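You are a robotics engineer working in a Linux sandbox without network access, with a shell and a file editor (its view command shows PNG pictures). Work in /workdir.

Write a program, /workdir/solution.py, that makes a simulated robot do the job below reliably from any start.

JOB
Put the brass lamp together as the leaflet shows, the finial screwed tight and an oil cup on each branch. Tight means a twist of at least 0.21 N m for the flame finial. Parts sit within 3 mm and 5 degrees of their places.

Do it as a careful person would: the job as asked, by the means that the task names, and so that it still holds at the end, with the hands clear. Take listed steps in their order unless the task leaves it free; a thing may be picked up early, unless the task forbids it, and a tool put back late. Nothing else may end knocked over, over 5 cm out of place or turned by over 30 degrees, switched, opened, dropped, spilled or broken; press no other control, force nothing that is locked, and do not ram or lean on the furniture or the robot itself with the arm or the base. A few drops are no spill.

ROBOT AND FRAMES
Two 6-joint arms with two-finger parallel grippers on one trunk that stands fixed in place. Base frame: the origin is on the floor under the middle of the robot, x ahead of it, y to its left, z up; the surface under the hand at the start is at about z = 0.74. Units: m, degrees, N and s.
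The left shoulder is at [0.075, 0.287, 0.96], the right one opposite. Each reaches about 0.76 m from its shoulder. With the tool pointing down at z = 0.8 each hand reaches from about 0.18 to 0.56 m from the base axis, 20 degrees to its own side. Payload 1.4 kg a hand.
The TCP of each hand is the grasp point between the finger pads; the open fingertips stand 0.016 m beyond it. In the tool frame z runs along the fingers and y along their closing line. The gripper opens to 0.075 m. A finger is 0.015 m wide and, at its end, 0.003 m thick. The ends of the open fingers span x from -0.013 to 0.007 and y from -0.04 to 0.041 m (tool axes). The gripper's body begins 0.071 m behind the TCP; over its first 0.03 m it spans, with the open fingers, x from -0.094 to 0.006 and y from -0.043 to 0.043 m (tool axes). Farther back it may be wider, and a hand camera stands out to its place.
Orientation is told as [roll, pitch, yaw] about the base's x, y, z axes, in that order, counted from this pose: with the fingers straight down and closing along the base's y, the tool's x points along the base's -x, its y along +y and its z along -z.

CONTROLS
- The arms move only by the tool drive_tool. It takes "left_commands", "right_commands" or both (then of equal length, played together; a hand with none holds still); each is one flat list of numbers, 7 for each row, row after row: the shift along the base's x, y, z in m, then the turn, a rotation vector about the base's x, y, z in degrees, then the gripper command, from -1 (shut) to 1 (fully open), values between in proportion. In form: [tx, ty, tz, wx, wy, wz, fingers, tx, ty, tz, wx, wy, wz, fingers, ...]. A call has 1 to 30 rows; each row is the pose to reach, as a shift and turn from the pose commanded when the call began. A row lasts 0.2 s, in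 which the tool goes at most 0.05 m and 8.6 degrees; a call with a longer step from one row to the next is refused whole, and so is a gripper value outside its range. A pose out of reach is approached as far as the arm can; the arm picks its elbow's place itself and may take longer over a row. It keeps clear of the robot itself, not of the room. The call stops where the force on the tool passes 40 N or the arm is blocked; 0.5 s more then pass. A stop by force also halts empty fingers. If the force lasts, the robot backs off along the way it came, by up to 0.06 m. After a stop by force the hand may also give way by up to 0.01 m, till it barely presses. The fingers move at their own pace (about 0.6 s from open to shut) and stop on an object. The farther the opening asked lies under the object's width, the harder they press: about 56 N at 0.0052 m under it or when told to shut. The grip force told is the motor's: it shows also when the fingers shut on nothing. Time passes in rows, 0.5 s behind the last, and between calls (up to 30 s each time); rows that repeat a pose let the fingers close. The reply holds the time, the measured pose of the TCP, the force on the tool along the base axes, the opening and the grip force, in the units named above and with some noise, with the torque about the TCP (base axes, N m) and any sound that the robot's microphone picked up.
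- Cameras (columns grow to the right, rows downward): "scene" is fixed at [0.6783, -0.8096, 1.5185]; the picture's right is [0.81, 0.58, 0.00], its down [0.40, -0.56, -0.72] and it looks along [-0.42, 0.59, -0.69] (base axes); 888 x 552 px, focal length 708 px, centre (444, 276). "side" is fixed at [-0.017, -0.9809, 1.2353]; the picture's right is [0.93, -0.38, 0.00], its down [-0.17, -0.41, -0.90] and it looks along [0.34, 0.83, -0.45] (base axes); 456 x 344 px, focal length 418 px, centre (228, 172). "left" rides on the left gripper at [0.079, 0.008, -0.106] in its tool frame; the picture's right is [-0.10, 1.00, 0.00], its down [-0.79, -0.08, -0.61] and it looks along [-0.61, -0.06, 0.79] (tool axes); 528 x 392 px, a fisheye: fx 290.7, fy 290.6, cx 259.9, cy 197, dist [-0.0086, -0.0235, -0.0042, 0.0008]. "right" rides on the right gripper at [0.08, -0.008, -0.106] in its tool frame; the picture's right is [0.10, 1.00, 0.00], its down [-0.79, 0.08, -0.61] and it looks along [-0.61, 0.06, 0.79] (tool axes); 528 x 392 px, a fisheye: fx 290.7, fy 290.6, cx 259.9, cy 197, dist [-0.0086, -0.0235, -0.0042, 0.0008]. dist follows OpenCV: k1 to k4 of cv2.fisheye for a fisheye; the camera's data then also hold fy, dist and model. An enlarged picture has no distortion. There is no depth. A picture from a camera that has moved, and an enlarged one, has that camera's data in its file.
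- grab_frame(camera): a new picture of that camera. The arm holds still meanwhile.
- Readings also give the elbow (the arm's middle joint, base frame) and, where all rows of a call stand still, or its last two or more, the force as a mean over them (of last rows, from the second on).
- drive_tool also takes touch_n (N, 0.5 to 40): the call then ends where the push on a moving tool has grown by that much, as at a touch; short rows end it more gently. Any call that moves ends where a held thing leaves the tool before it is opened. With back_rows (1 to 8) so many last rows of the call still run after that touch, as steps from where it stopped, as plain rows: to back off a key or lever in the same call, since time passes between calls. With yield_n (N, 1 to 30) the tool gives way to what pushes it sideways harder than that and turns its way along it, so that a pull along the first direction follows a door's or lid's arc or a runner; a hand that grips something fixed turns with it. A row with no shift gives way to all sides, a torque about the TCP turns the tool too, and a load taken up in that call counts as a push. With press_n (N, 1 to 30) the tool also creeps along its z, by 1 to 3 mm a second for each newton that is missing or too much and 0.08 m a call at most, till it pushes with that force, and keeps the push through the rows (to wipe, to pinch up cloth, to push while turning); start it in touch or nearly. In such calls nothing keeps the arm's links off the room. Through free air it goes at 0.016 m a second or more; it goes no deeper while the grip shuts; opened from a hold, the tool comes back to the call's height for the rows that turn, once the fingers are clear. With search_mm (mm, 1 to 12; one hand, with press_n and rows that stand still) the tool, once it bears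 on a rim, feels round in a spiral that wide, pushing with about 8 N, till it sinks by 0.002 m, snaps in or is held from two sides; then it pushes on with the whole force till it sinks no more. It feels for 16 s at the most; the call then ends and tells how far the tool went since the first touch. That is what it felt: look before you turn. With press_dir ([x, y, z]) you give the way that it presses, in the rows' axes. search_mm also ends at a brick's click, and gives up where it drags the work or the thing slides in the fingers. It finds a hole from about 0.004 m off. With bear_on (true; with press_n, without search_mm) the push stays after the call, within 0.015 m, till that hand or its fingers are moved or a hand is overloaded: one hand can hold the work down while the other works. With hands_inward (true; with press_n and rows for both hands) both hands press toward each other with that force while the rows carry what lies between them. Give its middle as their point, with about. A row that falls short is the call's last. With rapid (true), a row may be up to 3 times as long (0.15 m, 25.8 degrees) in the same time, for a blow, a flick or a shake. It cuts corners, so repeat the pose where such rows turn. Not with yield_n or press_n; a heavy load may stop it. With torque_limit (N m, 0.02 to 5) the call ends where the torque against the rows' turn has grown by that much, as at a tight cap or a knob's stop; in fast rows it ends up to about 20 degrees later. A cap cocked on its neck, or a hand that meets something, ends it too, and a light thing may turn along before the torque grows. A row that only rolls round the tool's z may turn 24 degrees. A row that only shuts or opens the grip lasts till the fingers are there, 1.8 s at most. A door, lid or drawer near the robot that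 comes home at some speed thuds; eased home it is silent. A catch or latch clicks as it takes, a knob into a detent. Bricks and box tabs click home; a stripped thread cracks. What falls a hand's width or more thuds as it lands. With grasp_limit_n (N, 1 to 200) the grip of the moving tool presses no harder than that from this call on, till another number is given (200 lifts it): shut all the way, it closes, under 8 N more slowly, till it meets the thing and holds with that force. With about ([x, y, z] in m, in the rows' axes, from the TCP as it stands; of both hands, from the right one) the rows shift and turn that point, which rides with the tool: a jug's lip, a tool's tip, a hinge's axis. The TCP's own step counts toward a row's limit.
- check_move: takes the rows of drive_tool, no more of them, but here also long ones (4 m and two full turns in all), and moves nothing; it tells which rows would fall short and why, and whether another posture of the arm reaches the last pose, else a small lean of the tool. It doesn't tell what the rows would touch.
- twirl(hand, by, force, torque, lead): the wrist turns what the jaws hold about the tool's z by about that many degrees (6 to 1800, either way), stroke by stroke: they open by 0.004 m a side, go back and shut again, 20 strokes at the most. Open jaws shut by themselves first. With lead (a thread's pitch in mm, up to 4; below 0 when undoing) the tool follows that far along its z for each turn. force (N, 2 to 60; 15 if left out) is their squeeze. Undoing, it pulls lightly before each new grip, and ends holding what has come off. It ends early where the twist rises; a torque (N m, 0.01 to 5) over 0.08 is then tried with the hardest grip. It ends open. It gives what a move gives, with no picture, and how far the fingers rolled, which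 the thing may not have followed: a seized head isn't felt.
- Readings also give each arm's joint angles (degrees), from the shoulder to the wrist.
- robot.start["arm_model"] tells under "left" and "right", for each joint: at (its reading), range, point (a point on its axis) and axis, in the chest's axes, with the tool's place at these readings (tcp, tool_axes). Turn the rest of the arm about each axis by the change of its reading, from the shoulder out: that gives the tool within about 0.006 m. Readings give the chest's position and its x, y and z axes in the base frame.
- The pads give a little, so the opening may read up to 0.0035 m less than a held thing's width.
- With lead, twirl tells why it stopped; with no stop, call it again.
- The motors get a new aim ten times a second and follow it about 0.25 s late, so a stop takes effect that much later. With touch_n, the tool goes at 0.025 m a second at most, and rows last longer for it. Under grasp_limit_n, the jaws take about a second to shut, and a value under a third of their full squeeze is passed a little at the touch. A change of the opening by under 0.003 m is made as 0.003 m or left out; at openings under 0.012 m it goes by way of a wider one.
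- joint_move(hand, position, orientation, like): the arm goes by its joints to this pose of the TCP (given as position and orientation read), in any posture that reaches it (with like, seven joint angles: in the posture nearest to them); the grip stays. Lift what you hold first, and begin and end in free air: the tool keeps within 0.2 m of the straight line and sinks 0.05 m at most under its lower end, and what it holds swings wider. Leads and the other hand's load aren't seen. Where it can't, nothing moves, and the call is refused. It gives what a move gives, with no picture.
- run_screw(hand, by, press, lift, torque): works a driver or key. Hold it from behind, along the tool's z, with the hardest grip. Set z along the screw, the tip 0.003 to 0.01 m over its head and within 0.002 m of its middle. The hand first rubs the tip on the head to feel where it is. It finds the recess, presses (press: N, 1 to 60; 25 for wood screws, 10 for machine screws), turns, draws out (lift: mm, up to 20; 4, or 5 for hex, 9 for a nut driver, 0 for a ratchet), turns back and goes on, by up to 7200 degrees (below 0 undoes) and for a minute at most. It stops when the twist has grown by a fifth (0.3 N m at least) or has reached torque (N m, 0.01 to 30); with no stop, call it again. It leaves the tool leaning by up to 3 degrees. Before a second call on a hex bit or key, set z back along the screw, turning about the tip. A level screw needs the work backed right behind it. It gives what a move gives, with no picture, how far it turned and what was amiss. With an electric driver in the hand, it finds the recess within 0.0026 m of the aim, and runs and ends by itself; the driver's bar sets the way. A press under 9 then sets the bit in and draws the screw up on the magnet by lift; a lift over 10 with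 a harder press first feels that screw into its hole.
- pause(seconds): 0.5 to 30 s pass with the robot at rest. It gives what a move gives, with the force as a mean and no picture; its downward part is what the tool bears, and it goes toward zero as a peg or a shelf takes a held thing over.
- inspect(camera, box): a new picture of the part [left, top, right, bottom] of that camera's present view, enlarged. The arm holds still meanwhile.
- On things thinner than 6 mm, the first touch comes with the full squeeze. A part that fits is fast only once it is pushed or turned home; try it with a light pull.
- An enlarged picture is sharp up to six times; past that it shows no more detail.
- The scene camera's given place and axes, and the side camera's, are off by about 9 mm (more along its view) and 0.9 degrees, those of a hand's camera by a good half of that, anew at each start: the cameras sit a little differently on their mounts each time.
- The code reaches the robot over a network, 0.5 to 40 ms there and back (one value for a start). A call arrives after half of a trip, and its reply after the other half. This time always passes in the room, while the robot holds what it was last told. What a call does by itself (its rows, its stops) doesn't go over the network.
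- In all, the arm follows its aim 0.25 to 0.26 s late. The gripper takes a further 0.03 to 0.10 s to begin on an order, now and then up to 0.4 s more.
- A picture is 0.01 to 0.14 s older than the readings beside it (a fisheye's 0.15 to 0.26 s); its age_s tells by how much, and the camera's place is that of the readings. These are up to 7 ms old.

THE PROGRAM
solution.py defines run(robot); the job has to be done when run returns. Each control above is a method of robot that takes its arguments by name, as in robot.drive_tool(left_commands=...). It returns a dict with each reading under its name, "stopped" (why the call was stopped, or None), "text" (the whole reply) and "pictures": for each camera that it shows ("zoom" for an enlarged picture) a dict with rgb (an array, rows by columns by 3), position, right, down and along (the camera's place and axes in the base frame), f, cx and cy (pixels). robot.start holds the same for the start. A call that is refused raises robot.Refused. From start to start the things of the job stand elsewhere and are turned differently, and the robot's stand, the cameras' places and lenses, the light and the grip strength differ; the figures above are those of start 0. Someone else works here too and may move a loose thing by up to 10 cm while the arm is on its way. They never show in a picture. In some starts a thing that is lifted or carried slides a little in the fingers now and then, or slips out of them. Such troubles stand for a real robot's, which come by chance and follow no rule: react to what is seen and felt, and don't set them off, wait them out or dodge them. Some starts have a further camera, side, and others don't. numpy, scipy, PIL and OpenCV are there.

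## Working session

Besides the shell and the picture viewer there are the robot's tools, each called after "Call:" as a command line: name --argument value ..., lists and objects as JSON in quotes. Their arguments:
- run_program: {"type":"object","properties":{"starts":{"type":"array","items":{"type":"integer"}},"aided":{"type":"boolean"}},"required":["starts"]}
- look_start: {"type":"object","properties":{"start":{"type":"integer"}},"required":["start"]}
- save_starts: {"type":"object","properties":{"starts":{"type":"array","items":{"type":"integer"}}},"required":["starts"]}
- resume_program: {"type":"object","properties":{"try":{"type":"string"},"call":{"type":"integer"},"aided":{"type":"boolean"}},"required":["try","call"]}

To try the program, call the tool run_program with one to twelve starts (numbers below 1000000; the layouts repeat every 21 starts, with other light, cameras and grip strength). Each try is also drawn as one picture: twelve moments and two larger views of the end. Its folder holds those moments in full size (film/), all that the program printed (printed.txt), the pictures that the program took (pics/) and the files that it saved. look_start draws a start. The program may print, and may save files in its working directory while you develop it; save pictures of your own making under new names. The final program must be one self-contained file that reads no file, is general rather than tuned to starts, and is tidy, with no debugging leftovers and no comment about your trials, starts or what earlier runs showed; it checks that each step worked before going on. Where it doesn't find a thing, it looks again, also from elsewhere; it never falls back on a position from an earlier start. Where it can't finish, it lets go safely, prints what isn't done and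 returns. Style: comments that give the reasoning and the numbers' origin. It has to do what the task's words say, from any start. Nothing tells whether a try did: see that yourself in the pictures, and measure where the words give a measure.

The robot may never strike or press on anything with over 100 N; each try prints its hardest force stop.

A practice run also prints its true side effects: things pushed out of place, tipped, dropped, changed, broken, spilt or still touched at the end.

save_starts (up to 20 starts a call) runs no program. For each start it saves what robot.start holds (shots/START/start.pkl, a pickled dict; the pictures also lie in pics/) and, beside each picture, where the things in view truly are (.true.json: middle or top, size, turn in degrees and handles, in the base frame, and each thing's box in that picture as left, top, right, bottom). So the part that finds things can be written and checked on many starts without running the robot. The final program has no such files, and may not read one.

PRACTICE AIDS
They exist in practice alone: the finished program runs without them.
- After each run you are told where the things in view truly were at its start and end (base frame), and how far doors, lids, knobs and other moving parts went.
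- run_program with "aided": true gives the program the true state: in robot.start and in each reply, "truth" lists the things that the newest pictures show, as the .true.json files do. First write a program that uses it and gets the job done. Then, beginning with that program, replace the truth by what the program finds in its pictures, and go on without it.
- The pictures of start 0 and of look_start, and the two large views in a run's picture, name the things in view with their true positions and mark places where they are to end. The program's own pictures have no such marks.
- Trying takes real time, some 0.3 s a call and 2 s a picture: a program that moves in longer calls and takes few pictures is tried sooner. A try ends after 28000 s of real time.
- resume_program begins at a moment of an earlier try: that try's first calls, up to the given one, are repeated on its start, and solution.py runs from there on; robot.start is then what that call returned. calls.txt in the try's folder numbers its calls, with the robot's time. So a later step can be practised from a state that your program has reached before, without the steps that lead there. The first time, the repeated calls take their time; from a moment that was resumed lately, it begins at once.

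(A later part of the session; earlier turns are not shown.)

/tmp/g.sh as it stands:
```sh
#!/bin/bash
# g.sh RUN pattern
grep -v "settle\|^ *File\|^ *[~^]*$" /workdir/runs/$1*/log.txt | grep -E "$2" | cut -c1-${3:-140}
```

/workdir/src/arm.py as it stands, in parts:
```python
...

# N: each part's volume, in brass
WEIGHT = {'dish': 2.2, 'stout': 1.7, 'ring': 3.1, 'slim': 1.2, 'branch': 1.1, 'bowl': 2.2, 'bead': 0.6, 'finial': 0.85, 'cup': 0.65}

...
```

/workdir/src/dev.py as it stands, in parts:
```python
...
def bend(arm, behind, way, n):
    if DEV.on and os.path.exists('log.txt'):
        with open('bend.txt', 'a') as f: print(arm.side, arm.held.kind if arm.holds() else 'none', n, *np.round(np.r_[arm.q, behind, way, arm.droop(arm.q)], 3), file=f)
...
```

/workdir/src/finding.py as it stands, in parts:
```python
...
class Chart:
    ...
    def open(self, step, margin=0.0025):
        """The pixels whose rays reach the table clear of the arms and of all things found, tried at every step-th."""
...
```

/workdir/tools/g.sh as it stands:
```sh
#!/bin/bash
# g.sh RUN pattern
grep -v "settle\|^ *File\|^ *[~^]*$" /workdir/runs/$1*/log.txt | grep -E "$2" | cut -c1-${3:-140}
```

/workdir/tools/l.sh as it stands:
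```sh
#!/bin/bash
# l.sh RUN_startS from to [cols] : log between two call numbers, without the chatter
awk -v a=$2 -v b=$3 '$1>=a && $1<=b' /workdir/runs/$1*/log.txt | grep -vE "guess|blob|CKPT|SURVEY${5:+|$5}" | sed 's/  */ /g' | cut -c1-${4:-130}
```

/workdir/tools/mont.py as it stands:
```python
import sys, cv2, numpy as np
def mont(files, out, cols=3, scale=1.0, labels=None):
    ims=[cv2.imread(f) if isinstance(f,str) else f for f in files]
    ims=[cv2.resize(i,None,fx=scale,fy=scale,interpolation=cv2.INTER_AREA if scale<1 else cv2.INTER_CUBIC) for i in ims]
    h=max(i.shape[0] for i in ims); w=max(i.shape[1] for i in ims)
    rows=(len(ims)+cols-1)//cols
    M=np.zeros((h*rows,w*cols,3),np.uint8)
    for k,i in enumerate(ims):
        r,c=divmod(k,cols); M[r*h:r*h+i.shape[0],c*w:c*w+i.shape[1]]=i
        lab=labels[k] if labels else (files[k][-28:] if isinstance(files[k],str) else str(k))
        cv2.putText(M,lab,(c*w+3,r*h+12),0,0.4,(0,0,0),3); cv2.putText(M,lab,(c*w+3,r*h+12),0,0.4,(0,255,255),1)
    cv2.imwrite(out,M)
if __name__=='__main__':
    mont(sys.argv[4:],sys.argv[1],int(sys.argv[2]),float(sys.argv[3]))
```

Call:
run_program --starts '[73,74,75,76,77,78,79,80,81,82,83,84]' --aided true

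```text
start 73: the program ran to its end; ended at 1649 s after 1563 calls; force stops 0; side effects: none; picture: runs/028_start73/film.png
truly, at the start (base frame, m): lamp foot middle [0.499, -0.044, 0.849], turned -87.0 degrees; drip dish middle [0.615, 0.105, 0.75], turned -86.0 degrees; stout lamp stem middle [0.387, 0.36, 0.76], turned -136.0 degrees; branch ring middle [0.44, 0.175, 0.749], turned -6.0 degrees; slim lamp stem middle [0.638, 0.296, 0.765], turned -87.0 degrees; star oil bowl middle [0.492, 0.371, 0.753], turned 22.0 degrees; lamp bead middle [0.369, 0.234, 0.747], turned 20.0 degrees; lamp branch middle [0.637, -0.018, 0.748], turned -39.0 degrees; small oil cup middle [0.376, -0.13, 0.754], turned -180.0 degrees; lamp branch middle [0.371, -0.014, 0.748], turned -77.0 degrees; small oil cup middle [0.459, -0.406, 0.754], turned -94.0 degrees; lamp branch middle [0.614, -0.268, 0.767], turned 161.0 degrees; small oil cup middle [0.365, -0.277, 0.754], turned 132.0 degrees; lamp branch middle [0.609, -0.398, 0.748], turned 65.0 degrees; small oil cup middle [0.414, -0.52, 0.754], turned -9.0 degrees; flame finial middle [0.453, -0.187, 0.749], turned 109.0 degrees
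truly, at the end (base frame, m): lamp foot middle [0.499, -0.044, 0.849], turned -87.0 degrees; drip dish middle [0.499, -0.045, 0.79], turned -99.0 degrees; stout lamp stem middle [0.499, -0.045, 0.82], turned -151.0 degrees; branch ring middle [0.499, -0.045, 0.849], turned 40.0 degrees; slim lamp stem middle [0.499, -0.045, 0.883], turned -78.0 degrees; star oil bowl middle [0.499, -0.044, 0.921], turned -88.0 degrees; lamp bead middle [0.499, -0.044, 0.941], turned 20.0 degrees; lamp branch middle [0.531, -0.085, 0.864], turned -50.0 degrees; small oil cup middle [0.447, 0.018, 0.89], turned 142.0 degrees; lamp branch middle [0.466, -0.005, 0.864], turned 130.0 degrees; small oil cup middle [0.437, -0.097, 0.89], turned 2.0 degrees; lamp branch middle [0.459, -0.078, 0.864], turned -140.0 degrees; small oil cup middle [0.561, 0.007, 0.89], turned 130.0 degrees; lamp branch middle [0.538, -0.012, 0.864], turned 40.0 degrees; small oil cup middle [0.551, -0.108, 0.89], turned 149.0 degrees; flame finial middle [0.499, -0.045, 0.978], turned 44.0 degrees
The lamp is together and its finial is tight.

start 74: the program ran to its end; ended at 1508 s after 1287 calls; force stops 0; side effects: none; picture: runs/028_start74/film.png
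truly, at the start (base frame, m): lamp foot middle [0.456, 0.033, 0.849], turned 96.0 degrees; drip dish middle [0.427, 0.256, 0.75], turned -106.0 degrees; stout lamp stem middle [0.388, 0.438, 0.76], turned -27.0 degrees; branch ring middle [0.313, 0.198, 0.749], turned 27.0 degrees; slim lamp stem middle [0.547, 0.239, 0.765], turned -128.0 degrees; star oil bowl middle [0.567, 0.434, 0.753], turned 130.0 degrees; lamp bead middle [0.613, 0.165, 0.747], turned 112.0 degrees; lamp branch middle [0.609, -0.09, 0.748], turned 104.0 degrees; small oil cup middle [0.587, 0.087, 0.754], turned -16.0 degrees; lamp branch middle [0.308, 0.041, 0.748], turned -53.0 degrees; small oil cup middle [0.676, -0.218, 0.754], turned -63.0 degrees; lamp branch middle [0.419, -0.356, 0.748], turned -107.0 degrees; small oil cup middle [0.401, -0.208, 0.754], turned -166.0 degrees; lamp branch middle [0.382, -0.12, 0.748], turned 76.0 degrees; small oil cup middle [0.482, -0.354, 0.754], turned -64.0 degrees; flame finial middle [0.338, -0.028, 0.749], turned 9.0 degrees
truly, at the end (base frame, m): lamp foot middle [0.457, 0.033, 0.849], turned 96.0 degrees; drip dish middle [0.457, 0.032, 0.79], turned -108.0 degrees; stout lamp stem middle [0.457, 0.032, 0.82], turned -143.0 degrees; branch ring middle [0.457, 0.032, 0.849], turned -177.0 degrees; slim lamp stem middle [0.457, 0.033, 0.883], turned 68.0 degrees; star oil bowl middle [0.456, 0.033, 0.921], turned 118.0 degrees; lamp bead middle [0.457, 0.033, 0.941], turned 79.0 degrees; lamp branch middle [0.454, 0.083, 0.864], turned 93.0 degrees; small oil cup middle [0.538, 0.035, 0.89], turned -20.0 degrees; lamp branch middle [0.405, 0.03, 0.864], turned -177.0 degrees; small oil cup middle [0.461, -0.049, 0.89], turned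 -1.0 degrees; lamp branch middle [0.508, 0.034, 0.864], turned 3.0 degrees; small oil cup middle [0.453, 0.113, 0.89], turned -179.0 degrees; lamp branch middle [0.459, -0.019, 0.864], turned -87.0 degrees; small oil cup middle [0.376, 0.028, 0.89], turned -94.0 degrees; flame finial middle [0.456, 0.033, 0.978], turned 22.0 degrees
The lamp is together and its finial is tight.

start 75: the program ran to its end; ended at 1583 s after 1426 calls; force stops 0; side effects: none; picture: runs/028_start75/film.png
truly, at the start (base frame, m): lamp foot middle [0.451, 0.013, 0.849], turned -91.0 degrees; drip dish middle [0.527, 0.181, 0.75], turned -2.0 degrees; stout lamp stem middle [0.433, 0.241, 0.76], turned 62.0 degrees; branch ring middle [0.403, 0.144, 0.749], turned -151.0 degrees; slim lamp stem middle [0.376, 0.219, 0.765], turned -78.0 degrees; star oil bowl middle [0.583, 0.401, 0.753], turned -151.0 degrees; lamp bead middle [0.353, 0.286, 0.747], turned 30.0 degrees; lamp branch middle [0.418, -0.121, 0.766], turned 62.0 degrees; small oil cup middle [0.335, -0.151, 0.754], turned 148.0 degrees; lamp branch middle [0.315, 0.089, 0.748], turned 97.0 degrees; small oil cup middle [0.367, -0.44, 0.754], turned 89.0 degrees; lamp branch middle [0.596, 0.021, 0.748], turned 22.0 degrees; small oil cup middle [0.442, -0.373, 0.754], turned 56.0 degrees; lamp branch middle [0.669, -0.161, 0.748], turned -150.0 degrees; small oil cup middle [0.36, -0.271, 0.754], turned -66.0 degrees; flame finial middle [0.641, 0.22, 0.749], turned 174.0 degrees
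truly, at the end (base frame, m): lamp foot middle [0.45, 0.013, 0.849], turned -91.0 degrees; drip dish middle [0.451, 0.013, 0.79], turned 67.0 degrees; stout lamp stem middle [0.451, 0.013, 0.82], turned 91.0 degrees; branch ring middle [0.451, 0.014, 0.849], turned 0.0 degrees; slim lamp stem middle [0.451, 0.014, 0.883], turned 19.0 degrees; star oil bowl middle [0.451, 0.013, 0.921], turned 175.0 degrees; lamp bead middle [0.451, 0.013, 0.941], turned -123.0 degrees; lamp branch middle [0.451, -0.038, 0.864], turned -90.0 degrees; small oil cup middle [0.37, 0.014, 0.89], turned -152.0 degrees; lamp branch middle [0.399, 0.014, 0.864], turned 180.0 degrees; small oil cup middle [0.533, 0.013, 0.89], turned -165.0 degrees; lamp branch middle [0.451, 0.065, 0.864], turned 90.0 degrees; small oil cup middle [0.451, -0.067, 0.89], turned -180.0 degrees; lamp branch middle [0.502, 0.013, 0.864], turned 0.0 degrees; small oil cup middle [0.452, 0.094, 0.89], turned -66.0 degrees; flame finial middle [0.45, 0.013, 0.978], turned 16.0 degrees
The lamp is together and its finial is tight.

start 76: the program ran to its end; ended at 1595 s after 1539 calls; force stops 0; side effects: none; picture: runs/028_start76/film.png
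truly, at the start (base frame, m): lamp foot middle [0.489, -0.042, 0.849], turned -91.0 degrees; drip dish middle [0.449, 0.285, 0.75], turned -72.0 degrees; stout lamp stem middle [0.362, -0.056, 0.76], turned -71.0 degrees; branch ring middle [0.659, -0.023, 0.749], turned 86.0 degrees; slim lamp stem middle [0.534, 0.105, 0.765], turned 35.0 degrees; star oil bowl middle [0.625, 0.283, 0.753], turned -37.0 degrees; lamp bead middle [0.386, 0.154, 0.747], turned 90.0 degrees; lamp branch middle [0.499, -0.413, 0.748], turned -11.0 degrees; small oil cup middle [0.599, 0.128, 0.754], turned -16.0 degrees; lamp branch middle [0.619, -0.26, 0.766], turned -136.0 degrees; small oil cup middle [0.433, -0.325, 0.754], turned -58.0 degrees; lamp branch middle [0.671, -0.426, 0.748], turned 151.0 degrees; small oil cup middle [0.38, -0.21, 0.754], turned 20.0 degrees; lamp branch middle [0.444, -0.192, 0.753], turned 79.0 degrees; small oil cup middle [0.528, -0.512, 0.754], turned -57.0 degrees; flame finial middle [0.419, 0.086, 0.749], turned -33.0 degrees
truly, at the end (base frame, m): lamp foot middle [0.489, -0.043, 0.849], turned -91.0 degrees; drip dish middle [0.489, -0.043, 0.79], turned -35.0 degrees; stout lamp stem middle [0.489, -0.043, 0.82], turned -75.0 degrees; branch ring middle [0.489, -0.043, 0.849], turned 133.0 degrees; slim lamp stem middle [0.489, -0.043, 0.883], turned 85.0 degrees; star oil bowl middle [0.489, -0.043, 0.921], turned 61.0 degrees; lamp bead middle [0.488, -0.043, 0.941], turned -174.0 degrees; lamp branch middle [0.453, -0.006, 0.864], turned 133.0 degrees; small oil cup middle [0.549, 0.012, 0.89], turned -26.0 degrees; lamp branch middle [0.524, -0.081, 0.864], turned -47.0 degrees; small oil cup middle [0.545, -0.102, 0.89],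 turned 80.0 degrees; lamp branch middle [0.452, -0.079, 0.864], turned -137.0 degrees; small oil cup middle [0.433, 0.015, 0.89], turned 16.0 degrees; lamp branch middle [0.527, -0.008, 0.864], turned 43.0 degrees; small oil cup middle [0.431, -0.099, 0.89], turned 5.0 degrees; flame finial middle [0.489, -0.043, 0.978], turned 64.0 degrees
The lamp is together and its finial is tight.

start 77: the program ran to its end; ended at 1677 s after 1556 calls; force stops 0; side effects: none; picture: runs/028_start77/film.png
truly, at the start (base frame, m): lamp foot middle [0.45, -0.01, 0.849], turned -90.0 degrees; drip dish middle [0.625, 0.138, 0.75], turned 121.0 degrees; stout lamp stem middle [0.377, 0.098, 0.76], turned 179.0 degrees; branch ring middle [0.529, 0.302, 0.749], turned -168.0 degrees; slim lamp stem middle [0.483, 0.119, 0.765], turned -22.0 degrees; star oil bowl middle [0.375, 0.327, 0.753], turned 129.0 degrees; lamp bead middle [0.516, 0.397, 0.747], turned -100.0 degrees; lamp branch middle [0.351, -0.294, 0.748], turned -42.0 degrees; small oil cup middle [0.59, -0.008, 0.754], turned -20.0 degrees; lamp branch middle [0.614, -0.374, 0.748], turned 45.0 degrees; small oil cup middle [0.402, -0.134, 0.754], turned 24.0 degrees; lamp branch middle [0.326, -0.136, 0.748], turned -96.0 degrees; small oil cup middle [0.706, -0.182, 0.754], turned 105.0 degrees; lamp branch middle [0.456, -0.414, 0.748], turned -47.0 degrees; small oil cup middle [0.356, -0.407, 0.754], turned 157.0 degrees; flame finial middle [0.327, -0.039, 0.749], turned 16.0 degrees
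truly, at the end (base frame, m): lamp foot middle [0.448, 0.014, 0.849], turned -111.0 degrees; drip dish middle [0.448, 0.014, 0.79], turned 38.0 degrees; stout lamp stem middle [0.449, 0.014, 0.82], turned 173.0 degrees; branch ring middle [0.448, 0.014, 0.849], turned 172.0 degrees; slim lamp stem middle [0.448, 0.014, 0.883], turned 81.0 degrees; star oil bowl middle [0.448, 0.015, 0.921], turned -5.0 degrees; lamp bead middle [0.448, 0.014, 0.941], turned 178.0 degrees; lamp branch middle [0.442, -0.037, 0.864], turned -98.0 degrees; small oil cup middle [0.59, -0.008, 0.754], turned -20.0 degrees; lamp branch middle [0.499, 0.006, 0.864], turned -8.0 degrees; small oil cup middle [0.402, -0.134, 0.754], turned 24.0 degrees; lamp branch middle [0.455, 0.065, 0.864], turned 82.0 degrees; small oil cup middle [0.706, -0.182, 0.754], turned 105.0 degrees; lamp branch middle [0.397, 0.021, 0.864], turned 172.0 degrees; small oil cup middle [0.356, -0.407, 0.754], turned 157.0 degrees; flame finial middle [0.448, 0.014, 0.978], turned 0.0 degrees
Not done: tightening the finial, fitting a cup, fitting a cup, fitting a cup, fitting a cup, looking the lamp over.

start 78: the program ran to its end; ended at 1863 s after 1704 calls; force stops 1, the hardest at 40 N; side effects: none; picture: runs/028_start78/film.png
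truly, at the start (base frame, m): lamp foot middle [0.45, 0.09, 0.849], turned -90.0 degrees; drip dish middle [0.572, 0.279, 0.75], turned 167.0 degrees; stout lamp stem middle [0.359, 0.297, 0.76], turned 180.0 degrees; branch ring middle [0.434, 0.27, 0.749], turned -147.0 degrees; slim lamp stem middle [0.461, 0.362, 0.765], turned 51.0 degrees; star oil bowl middle [0.593, 0.427, 0.753], turned 130.0 degrees; lamp bead middle [0.53, 0.574, 0.747], turned -76.0 degrees; lamp branch middle [0.631, -0.162, 0.748], turned 67.0 degrees; small oil cup middle [0.341, -0.053, 0.754], turned -101.0 degrees; lamp branch middle [0.435, -0.085, 0.748], turned 75.0 degrees; small oil cup middle [0.574, 0.031, 0.754], turned 169.0 degrees; lamp branch middle [0.593, 0.105, 0.748], turned -176.0 degrees; small oil cup middle [0.383, -0.166, 0.754], turned -124.0 degrees; lamp branch middle [0.689, 0.022, 0.748], turned -122.0 degrees; small oil cup middle [0.458, -0.282, 0.754], turned 75.0 degrees; flame finial middle [0.328, 0.186, 0.749], turned 162.0 degrees
truly, at the end (base frame, m): lamp foot middle [0.448, 0.094, 0.849], turned -95.0 degrees; drip dish middle [0.448, 0.093, 0.79], turned 80.0 degrees; stout lamp stem middle [0.449, 0.093, 0.82], turned 170.0 degrees; branch ring middle [0.449, 0.093, 0.849], turned -158.0 degrees; slim lamp stem middle [0.449, 0.093, 0.883], turned -69.0 degrees; star oil bowl middle [0.449, 0.093, 0.921], turned 88.0 degrees; lamp bead middle [0.448, 0.093, 0.941], turned -156.0 degrees; lamp branch middle [0.401, 0.075, 0.864], turned -158.0 degrees; small oil cup middle [0.341, -0.053, 0.754], turned -101.0 degrees; lamp branch middle [0.468, 0.046, 0.864], turned -68.0 degrees; small oil cup middle [0.574, 0.031, 0.754], turned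 169.0 degrees; lamp branch middle [0.43, 0.141, 0.864], turned 112.0 degrees; small oil cup middle [0.383, -0.166, 0.754], turned -124.0 degrees; lamp branch middle [0.496, 0.112, 0.864], turned 22.0 degrees; small oil cup middle [0.458, -0.282, 0.754], turned 75.0 degrees; flame finial middle [0.448, 0.093, 0.978], turned 46.0 degrees
crash

start 79: the program ran to its end; ended at 1490 s after 1325 calls; force stops 0; side effects: none; picture: runs/028_start79/film.png
truly, at the start (base frame, m): lamp foot middle [0.45, -0.11, 0.849], turned -90.0 degrees; drip dish middle [0.578, 0.047, 0.75], turned -93.0 degrees; stout lamp stem middle [0.593, -0.14, 0.76], turned -1.0 degrees; branch ring middle [0.353, 0.089, 0.749], turned -61.0 degrees; slim lamp stem middle [0.664, -0.098, 0.765], turned 171.0 degrees; star oil bowl middle [0.617, 0.224, 0.753], turned 120.0 degrees; lamp bead middle [0.518, 0.186, 0.747], turned 109.0 degrees; lamp branch middle [0.638, -0.332, 0.748], turned 86.0 degrees; small oil cup middle [0.407, -0.226, 0.754], turned -2.0 degrees; lamp branch middle [0.457, -0.575, 0.748], turned -159.0 degrees; small oil cup middle [0.332, -0.402, 0.754], turned -65.0 degrees; lamp branch middle [0.385, -0.294, 0.748], turned -23.0 degrees; small oil cup middle [0.325, -0.067, 0.754], turned 158.0 degrees; lamp branch middle [0.505, -0.481, 0.748], turned 155.0 degrees; small oil cup middle [0.432, -0.47, 0.754], turned -13.0 degrees; flame finial middle [0.393, 0.211, 0.749], turned 80.0 degrees
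truly, at the end (base frame, m): lamp foot middle [0.45, -0.11, 0.849], turned -90.0 degrees; drip dish middle [0.45, -0.111, 0.79], turned -127.0 degrees; stout lamp stem middle [0.45, -0.111, 0.82], turned 16.0 degrees; branch ring middle [0.449, -0.111, 0.849], turned 5.0 degrees; slim lamp stem middle [0.45, -0.111, 0.883], turned -75.0 degrees; star oil bowl middle [0.45, -0.111, 0.921], turned 70.0 degrees; lamp bead middle [0.45, -0.11, 0.941], turned 114.0 degrees; lamp branch middle [0.501, -0.106, 0.864], turned 5.0 degrees; small oil cup middle [0.531, -0.104, 0.89], turned -23.0 degrees; lamp branch middle [0.453, -0.162, 0.864], turned -85.0 degrees; small oil cup middle [0.443, -0.03, 0.89], turned -2.0 degrees; lamp branch middle [0.398, -0.115, 0.864], turned -175.0 degrees; small oil cup middle [0.369, -0.116, 0.89], turned 140.0 degrees; lamp branch middle [0.445, -0.059, 0.864], turned 95.0 degrees; small oil cup middle [0.456, -0.191, 0.89], turned 41.0 degrees; flame finial middle [0.45, -0.11, 0.978], turned 22.0 degrees
The lamp is together and its finial is tight.

start 80: the program ran to its end; ended at 1047 s after 1008 calls; force stops 0; side effects: none; picture: runs/028_start80/film.png
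truly, at the start (base frame, m): lamp foot middle [0.526, 0.009, 0.849], turned -93.0 degrees; drip dish middle [0.555, 0.166, 0.75], turned -4.0 degrees; stout lamp stem middle [0.416, 0.269, 0.76], turned -99.0 degrees; branch ring middle [0.378, 0.022, 0.749], turned 14.0 degrees; slim lamp stem middle [0.511, 0.34, 0.765], turned -178.0 degrees; star oil bowl middle [0.353, 0.428, 0.753], turned 164.0 degrees; lamp bead middle [0.355, 0.262, 0.747], turned 98.0 degrees; lamp branch middle [0.403, -0.141, 0.748], turned 87.0 degrees; small oil cup middle [0.662, -0.139, 0.754], turned -78.0 degrees; lamp branch middle [0.48, -0.151, 0.753], turned -85.0 degrees; small oil cup middle [0.43, -0.409, 0.754], turned 83.0 degrees; lamp branch middle [0.688, -0.004, 0.748], turned 72.0 degrees; small oil cup middle [0.566, -0.362, 0.754], turned -103.0 degrees; lamp branch middle [0.464, -0.284, 0.748], turned -1.0 degrees; small oil cup middle [0.37, -0.269, 0.754], turned -91.0 degrees; flame finial middle [0.448, 0.156, 0.749], turned 36.0 degrees
truly, at the end (base frame, m): lamp foot middle [0.526, 0.009, 0.849], turned -93.0 degrees; drip dish middle [0.526, 0.008, 0.79], turned -55.0 degrees; stout lamp stem middle [0.526, 0.008, 0.82], turned 175.0 degrees; branch ring middle [0.526, 0.009, 0.849], turned 133.0 degrees; slim lamp stem middle [0.526, 0.009, 0.883], turned 179.0 degrees; star oil bowl middle [0.526, 0.009, 0.921], turned 161.0 degrees; lamp bead middle [0.526, 0.009, 0.941], turned 23.0 degrees; lamp branch middle [0.488, -0.026, 0.864], turned -137.0 degrees; small oil cup middle [0.662, -0.139, 0.754], turned -78.0 degrees; lamp branch middle [0.561, -0.029, 0.864], turned -47.0 degrees; small oil cup middle [0.43, -0.409, 0.754], turned 83.0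 degrees; lamp branch middle [0.564, 0.044, 0.864], turned 43.0 degrees; small oil cup middle [0.566, -0.362, 0.754], turned -103.0 degrees; lamp branch middle [0.491, 0.047, 0.864], turned 133.0 degrees; small oil cup middle [0.37, -0.269, 0.754], turned -91.0 degrees; flame finial middle [0.526, 0.009, 0.985], turned 39.0 degrees
Not done: tightening the finial, fitting a cup, fitting a cup, fitting a cup, fitting a cup, looking the lamp over.

start 81: the program ran to its end; ended at 1079 s after 769 calls; force stops 0; side effects: none; picture: runs/028_start81/film.png
truly, at the start (base frame, m): lamp foot middle [0.497, 0.046, 0.849], turned -88.0 degrees; drip dish middle [0.652, 0.236, 0.75], turned -28.0 degrees; stout lamp stem middle [0.641, 0.063, 0.76], turned -92.0 degrees; branch ring middle [0.473, 0.384, 0.749], turned 93.0 degrees; slim lamp stem middle [0.416, 0.224, 0.765], turned -68.0 degrees; star oil bowl middle [0.661, 0.449, 0.753], turned 120.0 degrees; lamp bead middle [0.495, 0.191, 0.747], turned 81.0 degrees; lamp branch middle [0.577, -0.101, 0.753], turned 8.0 degrees; small oil cup middle [0.441, -0.192, 0.754], turned 97.0 degrees; lamp branch middle [0.595, -0.316, 0.748], turned 57.0 degrees; small oil cup middle [0.419, -0.315, 0.754], turned 35.0 degrees; lamp branch middle [0.743, -0.144, 0.753], turned -31.0 degrees; small oil cup middle [0.362, -0.185, 0.754], turned -99.0 degrees; lamp branch middle [0.729, -0.046, 0.748], turned 98.0 degrees; small oil cup middle [0.409, -0.084, 0.754], turned 42.0 degrees; flame finial middle [0.37, 0.023, 0.749], turned 46.0 degrees
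truly, at the end (base frame, m): lamp foot middle [0.497, 0.046, 0.849], turned -88.0 degrees; drip dish middle [0.496, 0.046, 0.79], turned -80.0 degrees; stout lamp stem middle [0.497, 0.046, 0.82], turned -133.0 degrees; branch ring middle [0.497, 0.046, 0.849], turned -99.0 degrees; slim lamp stem middle [0.497, 0.046, 0.883], turned 130.0 degrees; star oil bowl middle [0.661, 0.449, 0.753], turned 120.0 degrees; lamp bead middle [0.495, 0.191, 0.747], turned 81.0 degrees; lamp branch middle [0.489, -0.005, 0.864], turned -99.0 degrees; small oil cup middle [0.441, -0.192, 0.754], turned 97.0 degrees; lamp branch middle [0.505, 0.097, 0.865], turned 82.0 degrees; small oil cup middle [0.419, -0.315, 0.754], turned 35.0 degrees; lamp branch middle [0.548, 0.038, 0.864], turned -9.0 degrees; small oil cup middle [0.362, -0.185, 0.754], turned -99.0 degrees; lamp branch middle [0.729, -0.046, 0.748], turned 98.0 degrees; small oil cup middle [0.409, -0.084, 0.754], turned 42.0 degrees; flame finial middle [0.37, 0.023, 0.749], turned 46.0 degrees
Not done: fitting a branch, turning the branches into reach, fitting a bowl, fitting a bead, fitting a finial, tightening the finial, fitting a cup, fitting a cup, fitting a cup, fitting a cup, looking the lamp over.

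start 82: the program ran to its end; ended at 1734 s after 1704 calls; force stops 0; side effects: lp finial is still touched; picture: runs/028_start82/film.png
truly, at the start (base frame, m): lamp foot middle [0.45, -0.29, 0.849], turned -95.0 degrees; drip dish middle [0.519, -0.127, 0.75], turned -86.0 degrees; stout lamp stem middle [0.349, -0.064, 0.76], turned -19.0 degrees; branch ring middle [0.334, 0.045, 0.749], turned -92.0 degrees; slim lamp stem middle [0.467, 0.131, 0.765], turned 178.0 degrees; star oil bowl middle [0.586, 0.018, 0.753], turned 41.0 degrees; lamp bead middle [0.44, 0.042, 0.747], turned -69.0 degrees; lamp branch middle [0.325, -0.456, 0.748], turned -89.0 degrees; small oil cup middle [0.616, -0.318, 0.754], turned -154.0 degrees; lamp branch middle [0.291, -0.665, 0.748], turned -80.0 degrees; small oil cup middle [0.406, -0.425, 0.754], turned -51.0 degrees; lamp branch middle [0.444, -0.64, 0.748], turned -60.0 degrees; small oil cup middle [0.4, -0.538, 0.754], turned -164.0 degrees; lamp branch middle [0.31, -0.299, 0.753], turned 100.0 degrees; small oil cup middle [0.567, -0.711, 0.754], turned -144.0 degrees; flame finial middle [0.611, -0.192, 0.749], turned 47.0 degrees
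truly, at the end (base frame, m): lamp foot middle [0.449, -0.293, 0.849], turned -94.0 degrees; drip dish middle [0.449, -0.292, 0.79], turned -41.0 degrees; stout lamp stem middle [0.449, -0.292, 0.82], turned -76.0 degrees; branch ring middle [0.449, -0.293, 0.849], turned 164.0 degrees; slim lamp stem middle [0.449, -0.293, 0.883], turned -16.0 degrees; star oil bowl middle [0.449, -0.292, 0.921], turned -71.0 degrees; lamp bead middle [0.45, -0.292, 0.941], turned -96.0 degrees; lamp branch middle [0.435, -0.342, 0.864], turned -106.0 degrees; small oil cup middle [0.616, -0.318, 0.754], turned -154.0 degrees; lamp branch middle [0.4, -0.278, 0.864], turned 164.0 degrees; small oil cup middle [0.406, -0.425, 0.754], turned -51.0 degrees; lamp branch middle [0.464, -0.244, 0.864], turned 74.0 degrees; small oil cup middle [0.4, -0.538, 0.754], turned -164.0 degrees; lamp branch middle [0.498, -0.308, 0.864], turned -16.0 degrees; small oil cup middle [0.567, -0.711, 0.754], turned -144.0 degrees; flame finial middle [0.449, -0.293, 0.985], turned 59.0 degrees
crash

start 83: the program ran to its end; ended at 1653 s after 1509 calls; force stops 0; side effects: none; picture: runs/028_start83/film.png
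truly, at the start (base frame, m): lamp foot middle [0.478, -0.052, 0.849], turned -74.0 degrees; drip dish middle [0.556, 0.159, 0.75], turned -55.0 degrees; stout lamp stem middle [0.403, 0.077, 0.76], turned 85.0 degrees; branch ring middle [0.415, 0.196, 0.749], turned -74.0 degrees; slim lamp stem middle [0.424, 0.416, 0.765], turned 66.0 degrees; star oil bowl middle [0.602, 0.38, 0.753], turned 178.0 degrees; lamp bead middle [0.534, 0.282, 0.747], turned -164.0 degrees; lamp branch middle [0.386, -0.387, 0.748], turned -131.0 degrees; small oil cup middle [0.667, -0.051, 0.754], turned -138.0 degrees; lamp branch middle [0.734, -0.206, 0.748], turned 163.0 degrees; small oil cup middle [0.693, -0.398, 0.754], turned 24.0 degrees; lamp branch middle [0.535, -0.293, 0.768], turned -11.0 degrees; small oil cup middle [0.404, -0.287, 0.754], turned 33.0 degrees; lamp branch middle [0.41, -0.532, 0.748], turned 43.0 degrees; small oil cup middle [0.525, -0.449, 0.754], turned -29.0 degrees; flame finial middle [0.424, -0.204, 0.749], turned 12.0 degrees
truly, at the end (base frame, m): lamp foot middle [0.478, -0.052, 0.849], turned -74.0 degrees; drip dish middle [0.478, -0.052, 0.79], turned -39.0 degrees; stout lamp stem middle [0.478, -0.052, 0.82], turned 62.0 degrees; branch ring middle [0.478, -0.052, 0.849], turned 53.0 degrees; slim lamp stem middle [0.478, -0.052, 0.883], turned 146.0 degrees; star oil bowl middle [0.478, -0.052, 0.921], turned 102.0 degrees; lamp bead middle [0.477, -0.053, 0.941], turned 93.0 degrees; lamp branch middle [0.519, -0.083, 0.864], turned -37.0 degrees; small oil cup middle [0.414, -0.003, 0.89], turned 170.0 degrees; lamp branch middle [0.51, -0.012, 0.864], turned 52.0 degrees; small oil cup middle [0.528, 0.012, 0.89], turned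 25.0 degrees; lamp branch middle [0.447, -0.093, 0.864], turned -127.0 degrees; small oil cup middle [0.543, -0.101, 0.89], turned 146.0 degrees; lamp branch middle [0.437, -0.021, 0.864], turned 143.0 degrees; small oil cup middle [0.429, -0.116, 0.89], turned 24.0 degrees; flame finial middle [0.477, -0.052, 0.978], turned 48.0 degrees
The lamp is together and its finial is tight.

start 84: the program ran to its end; ended at 1499 s after 1408 calls; force stops 0; side effects: none; picture: runs/028_start84/film.png
truly, at the start (base frame, m): lamp foot middle [0.293, -0.113, 0.849], turned 173.0 degrees; drip dish middle [0.48, 0.073, 0.75], turned -162.0 degrees; stout lamp stem middle [0.252, 0.227, 0.76], turned -108.0 degrees; branch ring middle [0.364, 0.075, 0.749], turned 166.0 degrees; slim lamp stem middle [0.486, -0.074, 0.765], turned 49.0 degrees; star oil bowl middle [0.413, 0.248, 0.753], turned -13.0 degrees; lamp bead middle [0.301, 0.322, 0.747], turned 110.0 degrees; lamp branch middle [0.587, -0.21, 0.748], turned -106.0 degrees; small oil cup middle [0.49, -0.145, 0.754], turned -30.0 degrees; lamp branch middle [0.486, -0.243, 0.748], turned -54.0 degrees; small oil cup middle [0.239, -0.256, 0.754], turned 56.0 degrees; lamp branch middle [0.335, -0.224, 0.753], turned 179.0 degrees; small oil cup middle [0.29, -0.555, 0.754], turned 54.0 degrees; lamp branch middle [0.547, -0.363, 0.748], turned -45.0 degrees; small oil cup middle [0.239, -0.427, 0.754], turned -44.0 degrees; flame finial middle [0.514, 0.255, 0.749], turned 170.0 degrees
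truly, at the end (base frame, m): lamp foot middle [0.291, -0.11, 0.849], turned 169.0 degrees; drip dish middle [0.291, -0.111, 0.79], turned 154.0 degrees; stout lamp stem middle [0.291, -0.11, 0.82], turned -95.0 degrees; branch ring middle [0.292, -0.111, 0.849], turned -165.0 degrees; slim lamp stem middle [0.292, -0.11, 0.883], turned 23.0 degrees; star oil bowl middle [0.291, -0.111, 0.921], turned -117.0 degrees; lamp bead middle [0.291, -0.111, 0.941], turned -42.0 degrees; lamp branch middle [0.305, -0.16, 0.864], turned -75.0 degrees; small oil cup middle [0.272, -0.032, 0.89], turned -61.0 degrees; lamp branch middle [0.242, -0.124, 0.864], turned -166.0 degrees; small oil cup middle [0.313, -0.189, 0.89], turned 33.0 degrees; lamp branch middle [0.342, -0.098, 0.864], turned 15.0 degrees; small oil cup middle [0.371, -0.09, 0.89], turned 110.0 degrees; lamp branch middle [0.279, -0.061, 0.864], turned 105.0 degrees; small oil cup middle [0.214, -0.131, 0.89], turned 50.0 degrees; flame finial middle [0.291, -0.111, 0.978], turned 21.0 degrees
The lamp is together and its finial is tight.
```

```bash
cd /workdir; for s in 73 74 75 76 77 78 79 80 81 82 83 84; do echo "== $s $(tail -1 runs/028_start$s/log.txt)"; tools/g.sh 028_start$s "TROUBLE|CRASH|SOUND|SHORT|astray|SLIPPED|MISSING|MOVED" 110 | awk '{n=$1; $1=""; if ($0!=p) printf "%s%s\n", n, $0; p=$0}' | head -14; done
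```

```text
== 73 1563 END 155.7 2777.48 304
95 TROUBLE the branch is not where it was
590 TROUBLE the branch is not in the fingers as it should be
746 TROUBLE the left arm was stopped: stopped in row 6 (left hand): the held thing left the tool; the command
1468 TROUBLE a cup is not on its seat
== 74 1287 END 163.7 2545.82 183
== 75 1426 END 145.9 2680.18 179
552 TROUBLE the branch is not in the fingers as it should be
727 TROUBLE a pose is out of the left arm's reach
730 TROUBLE in recovery a pose is out of the left arm's reach
1286 astray left [ 35.1 22.7 78.5 -224.9 -168.3 214.6] [2.4 8. 9.2] [ 62.4 10.6 120. -28.8 148.9 20.
1287 astray left [ 35.1 22.8 78.3 -223.3 -169.2 214.8] [0.8 8. 9.5] [ 62.4 10.6 120. -28.9 148.9 20.
== 76 1539 END 97.44 2814.29 177
1128 SHORT left hand would fall short: row 1, 2, 3, 4, 5, 6, 7, 8, 9, 10, 11, 12, 13, 14, 15, 16, 17, 18, 19,
1128 TROUBLE the left arm would fall short
== 77 1556 END 133.18 3103.65 174
544 TROUBLE the branch is not in the fingers as it should be
1191 TROUBLE the right arm was stopped: stopped in row 3 (right hand): the held thing left the tool; the comma
1351 astray right [-22.1 -12.8 1.3 -74.4 58.1 30.7] [-7.7 -3.1 3.7] [ 44.7 23.7 82.2 45.7 115.6 32.8]
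1352 astray right [-22.1 -12.8 1.3 -74.4 58.1 30.7] [-7.8 -3.9 1. ] [ 44.7 23.7 82.2 45.7 115.6 32.8]
1353 TROUBLE the right arm is held up
1377 astray right [-31.8 -9.9 5.7 -75.9 89.7 61.7] [-9.8 -3.3 1.8] [ 47.9 34.8 62.8 69.9 125.4 61.1]
1378 astray right [-31.8 -9.9 5.6 -75.9 89.7 61.7] [-9.5 -2. 3.6] [ 47.9 34.8 62.8 69.9 125.4 61.1]
1379 TROUBLE the right arm is held up
1400 astray right [-32.3 -8.8 3.9 -73.5 101.7 60.6] [-9. -0.9 3. ] [ 47.7 35. 62.7 70.2 125.2 61.2]
1401 astray right [-32.3 -8.8 3.8 -73.5 101.7 60.6] [-9.3 -2.9 3.9] [ 47.7 35. 62.8 70.1 125.2 61.2]
1402 TROUBLE the right arm is held up
1423 astray right [-31.7 -8.8 2.4 -70.8 98.4 59.5] [-8.8 -1.5 1.4] [ 47.8 34.8 63.6 69.3 125.2 61.2]
1424 astray right [-31.9 -8.7 2.4 -70.4 100.1 60. ] [-9.7 -1.9 3.1] [ 47.8 34.8 63.5 69.4 125.1 61.2]
1425 TROUBLE the right arm is held up
== 78 1704 END 199.81 3019.88 260
69 TROUBLE the branch is not where it was
100 TROUBLE the fingers do not get round the branch
123 TROUBLE the right arm was stopped: stopped in row 2 (right hand): the force on the tool passed its limit
146 TROUBLE the fingers do not get round the branch
805 TROUBLE the branch is not in the fingers as it should be
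1085 TROUBLE the branch does not go on
1135 TROUBLE the branch is not in the fingers as it should be
1704 CRASH ~~~~~~^^^^^^^^^^^^^^^^^^^^^^^^^^^^^^^^^^^^^^^^^
== 79 1325 END 152.95 2600.43 176
409 TROUBLE the fingers missed the branch
1109 TROUBLE the cup is not where it was
== 80 1008 END 94.34 1549.14 296
743 TROUBLE the bowl is not where it was
855 TROUBLE the finial is not where it was
937 TROUBLE a pose is out of the left arm's reach
== 81  769 END 345.68 1615.39 273
68 TROUBLE a pose is out of the right arm's reach
218 TROUBLE the branch is out of reach
== 82 1704 END 207.68 3463.65 201
762 TROUBLE the fingers do not get round the branch
1202 TROUBLE the bowl does not go on
1599 TROUBLE the finial does not go on
1704 CRASH ^^^^^^^^^
== 83 1509 END 147.23 2917.75 298
455 TROUBLE a pose is out of the right arm's reach
829 TROUBLE the bead is not where it was
1402 SHORT left hand would fall short: row 21, 22, 23, 24 (row 21: the arm would meet the other arm; short by
== 84 1408 END 205.45 2761.58 311
331 SHORT right hand would fall short: row 11, 12, 13 (row 11: the arm would meet the robot's body; short by
331 TROUBLE the right arm would fall short
341 SHORT left hand would fall short: row 2, 3, 4 (row 2: the arm would meet the robot's body; short by 0.006
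341 TROUBLE the left arm would fall short
450 SHORT left hand would fall short: row 23, 24, 25, 26, 27, 28, 29, 30 (row 23: the arm would meet the robo
```

```bash
cd /workdir/tools; cat > wt.py <<'E'
from sim0 import *
import glob,collections
rows=collections.defaultdict(list)
for f in glob.glob('/workdir/runs/%s*/bend.txt'%sys.argv[1]):
    for l in open(f):
        w=l.split(); v=np.array(w[3:],float); rows[w[1]].append((int(w[2]),v[:6],v[6:12],v[12:18],v[18:24]))
np.set_printoptions(precision=2)
base=None
for k in ['none']+list(WEIGHT):
    R=[r for r in rows[k] if r[0]>4]
    res=np.array([r[2]+Arm.FRICTION*r[3] for r in R]); d=np.array([r[4] for r in R])
    if k=='none': base=np.median(res,0); print(k,len(R),base,res.std(0)); continue
    res=res-base
    s=(res[:,1:5]*d[:,1:5]).sum(0)/(d[:,1:5]**2).sum(0)
    print(k,len(R),'W',WEIGHT[k],'->',WEIGHT[k]*(1+s),'all %.2f'%(WEIGHT[k]*(1+(res*d).sum()/(d*d).sum())),res.std(0))
E
python3 wt.py 028; ./l.sh 028_start77 1150 1380 150 "settle|fit#"
```

```text
none 1057 [ 0.01 -0.08  0.08 -0.03 -0.01 -0.  ] [0.17 0.51 0.91 0.77 0.36 0.43]
dish 26 W 2.2 -> [2.11 1.73 1.6  2.03] all 1.71 [0.1  0.3  0.35 0.26 0.23 0.21]
stout 26 W 1.7 -> [2.04 1.09 1.34 1.52] all 1.44 [0.12 0.24 0.23 0.36 0.18 0.19]
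ring 24 W 3.1 -> [3.7  3.16 2.74 3.45] all 2.94 [0.11 0.22 0.32 0.38 0.16 0.18]
slim 24 W 1.2 -> [1.86 1.08 1.06 1.58] all 1.20 [0.1  0.22 0.29 0.28 0.21 0.2 ]
branch 160 W 1.1 -> [1.05 1.01 0.91 1.1 ] all 0.97 [0.16 0.42 0.61 0.71 0.38 0.53]
bowl 25 W 2.2 -> [2.67 1.41 1.8  2.09] all 1.91 [0.13 0.23 0.33 0.31 0.14 0.14]
bead 22 W 0.6 -> [1.3  0.21 0.58 0.97] all 0.70 [0.1  0.39 0.6  0.45 0.23 0.24]
finial 31 W 0.85 -> [1.14 1.85 0.56 0.95] all 0.74 [0.22 0.66 0.94 1.29 0.34 0.58]
cup 59 W 0.65 -> [1.1  0.66 0.61 0.82] all 0.74 [0.13 0.39 0.7  0.47 0.2  0.25]
1152 stroke 60.0 1 0.28 -59.99
1157 twist 97.34 0.06 [ 1.1 -0.9 0.6]
1159 twist 92.34 0.06 [-3.9 -2.5 0.4]
1161 twist 87.34 0.06 [-2.9 -2.2 0.3]
1163 twist 82.34 0.1 [-2.2 -1. 0.3]
1165 twist 77.34 0.12 [-3. -0.4 -0.6]
1167 twist 72.34 0.14 [-3.4 0.5 -1.1]
1169 twist 67.34 0.11 [-1.5 1.7 -0.9]
1171 twist 62.34 0.13 [-2.4 2.5 -1.5]
1173 twist 57.34 0.16 [-1.9 -0.5 -0.6]
1175 twist 52.34 0.08 [-0.2 1.5 -0.2]
1177 twist 47.34 -0.09 [-1.9 1.2 1.6]
1179 twist 42.34 -0.02 [-0.9 1.5 1.6]
1181 twist 37.34 0.11 [-2.8 -0.7 -0.5]
1183 twist 32.34 0.18 [-3.1 -1.6 0.9]
1185 twist 27.34 0.26 [-1.1 0.4 0.5]
1187 twist 22.34 0.35 [-2.6 -1.7 -0.1]
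1189 twist 17.34 0.32 [-0.6 0.4 0. ]
1191 TROUBLE the right arm was stopped: stopped in row 3 (right hand): the held thing left the tool; the commanded pose is now the measured one
1201 spanner right 40 [ 97.3 67.3 37.3 7.3 -22.7]
1228 TROUBLE the right arm was stopped: stopped in row 3 (right hand): the held thing left the tool; the commanded pose is now the measured one
1240 spanner right 40 [ 97.3 67.3 37.3 7.3 -22.7]
1267 twist -2.68 -0.01 [-1.2 0.6 0.4]
1269 twist -7.68 -0.02 [-0.5 -0.7 0.5]
1271 twist -12.68 0.23 [-1.5 -0.9 -0.7]
1273 twist -17.68 0.41 [-0.3 -0.9 1.1]
1275 twist -22.68 0.4 [1.5 0.7 0. ]
1281 stroke 25.0 1 0.59 -31.04
1286 twist 2.32 0.15 [-0.1 -1.5 0.5]
1288 twist -2.68 0.04 [-1.6 -0.9 -0.5]
1290 twist -7.68 -0.04 [-1.8 -1.2 0.6]
1292 twist -12.68 -0.04 [-1.6 -2.2 -0.6]
1294 twist -17.68 0.28 [ 1.1 -0.4 -0.2]
1296 twist -22.68 0.37 [-0.1 -0.8 -0.3]
1302 stroke 30.0 1 0.67 -38.84
1307 twist 92.32 0.27 [2. 0.1 0.9]
1309 twist 87.32 0.07 [-2.2 -2.2 1.4]
1311 twist 82.32 0.1 [-0.3 -1.3 0.6]
1313 twist 77.32 0.06 [-2.4 -1.4 1. ]
1315 twist 72.32 0.07 [-2.8 0.5 0. ]
1317 TROUBLE the right arm was stopped: stopped in row 3 (right hand): the held thing left the tool; the commanded pose is now the measured one
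1327 spanner right 40 [ 97.3 67.3 37.3 7.3 -22.7]
1351 astray right [-22.1 -12.8 1.3 -74.4 58.1 30.7] [-7.7 -3.1 3.7] [ 44.7 23.7 82.2 45.7 115.6 32.8]
1352 astray right [-22.1 -12.8 1.3 -74.4 58.1 30.7] [-7.8 -3.9 1. ] [ 44.7 23.7 82.2 45.7 115.6 32.8]
1353 TROUBLE the right arm is held up
1365 spanner right 40 [ 97.3 67.3 37.3 7.3 -22.7]
1377 astray right [-31.8 -9.9 5.7 -75.9 89.7 61.7] [-9.8 -3.3 1.8] [ 47.9 34.8 62.8 69.9 125.4 61.1]
1378 astray right [-31.8 -9.9 5.6 -75.9 89.7 61.7] [-9.5 -2. 3.6] [ 47.9 34.8 62.8 69.9 125.4 61.1]
1379 TROUBLE the right arm is held up
```

```bash
cd /workdir; tools/ed <<'E'
sub('arm.py',("""# N: each part's volume, in brass
WEIGHT = {'dish': 2.2, 'stout': 1.7, 'ring': 3.1, 'slim': 1.2, 'branch': 1.1, 'bowl': 2.2, 'bead': 0.6, 'finial': 0.85, 'cup': 0.65}""",
"""# N, going by how far each part bends the arm
WEIGHT = {'dish': 1.8, 'stout': 1.45, 'ring': 3.0, 'slim': 1.2, 'branch': 1.0, 'bowl': 1.9, 'bead': 0.65, 'finial': 0.8, 'cup': 0.7}"""))
E
cat > tools/tw.py <<'E'
import sys,glob
for f in sorted(sum((glob.glob('/workdir/runs/%s*/log.txt'%a) for a in sys.argv[1:]),[])):
    print('==',f.split('/')[-2]); out=''; tw=[]; on=False
    for l in open(f):
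        w=l.split()
        if len(w)<2: continue
        if w[1]=='spanner': out+='\n%s %s | '%(w[0],' '.join(w[2:])); on=True
        elif w[1]=='twist': tw.append('%d'%round(100*float(w[3])))
        elif w[1]=='stroke' and on:
            out+=('['+' '.join(tw)+']' if tw else '')+'%s%s '%(w[4],'' if w[3]=='1' else '*'+w[3]); tw=[]
        elif w[1]=='TROUBLE' and on: out+=('['+' '.join(tw)+']' if tw else '')+' !%s %s'%(w[0],' '.join(w[2:])[-60:]); tw=[]
        elif w[1]=='PLAN': on=False
    print(out[1:900])
E
python3 tools/tw.py 028
```

```text
== 028_start73
901 right 40 [ 91. 59.8 28.5 -2.7 -34. ] | 7.28 6.77 6.28 5.75 5.75 5.13 4.59 4.1 3.87 3.55 3.09 2.63 2.42 1.87 1.42 [-6 -6 -8 1 -5 -4 -3 2 -6 -3 -2 -3 -3 -5 -1 -7 -4 2 -2 3 -5 -4 -2 2 -4]1.0 [-6 4 7 -2 -5 -2 -2 1 0 4 -3 2 0 -3 -1 1 1 3 -3 -1 5 -3 -1 -2 0]0.52 [-4 -7 -3 -5 -4 -4 -6 0 0 -5 -6 -6]0.35 [-4 -2 2 1 2 5 7 13 12 16 30 26 32 41 53]0.44 
== 028_start74
769 left 50 [ 31.8 0.6 -30.7 -61.9 -93.2] | 7.53 7.02 6.58 6.24 5.92 5.35 4.71 4.48 4.21 3.73 3.17 2.78 2.36 2.11 1.63 1.16 [-1 -2 -4 -3 -4 -2 0 -6 -1 -3 -9]1.23 [3 0 1 4 2 4 4 6 5 2 5 5 -1 0 4 5 -2 3 3 -3 -1 2 2 2 -1]0.64 [0 -2 -3 3 -1 -1 0 4 4 0 -3 -7]0.61 [9 18 13 20 22 31 27 40 42 34 54]0.3 
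== 028_start75
958 right 40 [ 99.4 68.1 36.9 5.6 -25.6] | 7.22 6.66 6.43 6.01 5.61 5.21 4.81 4.43 3.94 3.69 3.21 2.75 2.51 2.46 1.91 1.95 1.6 1.43 [3 0 -5 20 13 9 16 24 26 44 39 48]0.95 
== 028_start76
1005 left 50 [ 25.5 -5.7 -37. -68.2 -99.5] | 7.45*0.75 7.66 7.67 6.71 6.16 4.82 4.95 4.94*0.75 5.05 5.13  !1128 the left arm would fall short
1141 right 30 [ 91.2 60. 28.7 -2.5 -33.8] | 3.88 3.21 2.8 2.71 1.95 1.55 [-6 -2 -6 -4 5 -1 0 0 0 -2 -3 1 -1 -1 0 -2 -7 -4 1 -2 1 -2 -1 -6 -4]1.4 [5 13 7 13 11 12 19 25 26 36 41 46]1.63 
== 028_start77
801 right 50 [102.3 71.1 39.8 8.6 -22.7] | 7.39 6.99 6.53 6.15 5.88 5.4 4.84 4.44 4.09 3.57 3.2 2.92 2.49 2.03 1.7 1.25 [-1 4 1 4 4 3 5 1 2 -4 3 4 -3 -2 0 1 -4 5 2 1 -1 -3 0 0 2]0.87 [1 2 -2 1 2 4 -6 8 1 -4 4 1 3 -1]0.7 [-3 -4 1 -7 1 -3 -6 5 4 12 0 8 11 15 15 20 24 34 34 30 22 25 20 25 19]0.33 [27 24 18 7 -3 -14 12 30 26 27 21 9]0.28 [6 6 6 10 12 14 11 13 16 8 -9 -2 11 18 26 35 32] !1191 ng left the tool; the commanded pose is now the measured one
1201 right 40 [ 97.3 67.3 37.3 7.3 -22.7] |  !1228 ng left the tool; the commanded pose is now the measured one
1240 right 40 [ 97.3 67.3 37.3 7.3 -22.7] | [-1 -2 23 41 40]0.59 [15 4 -4 -4 28 37]0.67 [27 7 10 6 7] !1317 ng left the tool; the commanded pose is now the measured one
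1327 right 40 [ 97.3 67.3 37.3 7.3 -22.7] |  !1353 the right arm is held up
1365 right 40 [ 97.3 67.3 37.3 7.3 -22.7] |  !1379 the right arm is held up
1391 right 40 
== 028_start78
1379 left 50 [ 35.9 4.7 -26.6 -57.8 -89.1] | 7.27 6.87 6.32 5.69 5.31 5.04 4.87 4.3 3.81 3.42 3.05 2.39 2.01 2.37 2.02 1.58 [5 5 0 3 2 0 -1 -1 -5 -3 1 -1 6]1.26 [-2 -3 1 -3 1 5 6 -4 4 4 -2 3 -1 4 6 0 4 0 -1 4 3 0 -2 -3 7]0.46 [-6 -1 0 6 6 5 12 10 16 11 27]0.22 [21 17 22 26 31 36 43 49]0.86 
== 028_start79
799 right 30 [ 85.5 54.3 23. -8.2 -39.5] | 8.47 7.66 6.75 6.33 5.75 5.94 5.23 4.75 4.21 4.1 3.67 3.14 3.06 2.76 1.91 1.38 [-1 2 -2 -4 0 -3 -4 -1 -5 6 2 2 -1 3 1 -3 -1 4 0 1 -2 -1 -2 -1 3]1.21 [-6 -4 1 0 1 3 -2 -1 -6 -4]0.92 [1 0 -2 4 6 -1 8 8 6 12 10 13 16 17 35 30 35 45 54]1.07 
== 028_start80
928 left 50 [ 29. -2.2 -33.5 -64.7 -96. ] |  !937 a pose is out of the left arm's reach
949 left 50 [ 24. -6. -36. -66. -96.] |  !950 a pose is out of the left arm's reach
955 left 50 [ 24. -6. -36. -66. -96.] |  !956 a pose is out of the left arm's reach
960 left 50 [ 24. -6. -36. -66. -96.] |  !961 a pose is out of the left arm's reach
965 left 50 [ 24. -6. -36. -66. -96.] |  !966 a pose is out of the left arm's reach
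970 left 50 [ 24. -6. -36. -66. -96.] |  !971 a pose is out of the left arm's reach
975 left 50 [ 24. -6. -36. -66. -96.] |  !976 a pose is out of the left arm's reach
980 left 50 [ 24. -6. -36. -66. -96.] |  !981 a pose is out of the left arm's reach
985 left 50 [ 24. -6. -36. -66. -96.] |  !986 a pose is out of the left arm's reach
990 left 50 [ 24. -6. -36. -66. -96.] |  !991 a pose is out of the left arm's reach
995 left 50 [ 24. -6. -36. -66. -96.] |  !996 a pose is
== 028_start81

== 028_start82

== 028_start83
941 right 40 [ 95.6 64.4 33.1 1.9 -29.4] | 7.28 6.94 6.53 6.01 5.55 5.15 4.65 4.26 3.9 3.54 3.04 2.75 2.21 1.8 1.41 [-4 -2 8 -3 -1 -5 0 1 2 -8 -3 -4 6 -3 0 0 -2 0 -2 -5 2 4 -2]1.26 [1 1 1 -2 -2 -7 -2 -4 -2 1 -4 -4 -3 1 0 -2 2 -5 6 0 3 0 -3 1 6]0.82 [-4 1 -4 0 -5 -4 -5 -5 1 -2 -1]0.61 [2 -4 0 6 7 4 4 7 15 13 16 20 25 28 41 43]0.41 
== 028_start84
800 right 40 [ 98.4 67.1 35.9 4.6 -26.6] | 7.38 6.83 6.3 5.9 5.22 4.97 4.61 4.01 3.65 3.34 2.96 2.59 2.19 1.66 1.33 [-7 -9 -4 -7 -1 -7 -4 -1 -10 -6 -4 -3 0 0 -4 1 -5 -2 -2 -3 -4 -5 -4 1 -2]1.58 [0 -4 -7 0 -6 0 -3 -3 0 0 -5 0 8 4 -3 2 4 -2 -7 2 -1 3 -1 0 2]1.09 [-2 -4 1 3 1 0 -8 -1 -7 0 -1]0.71 [-1 1 1 -2 -2 2 2 6 3 2 7 11 8 12 21 18 23 31 34 42 36 26 21 25 26]0.09 [-14 12 35 46 42]0.9 
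```

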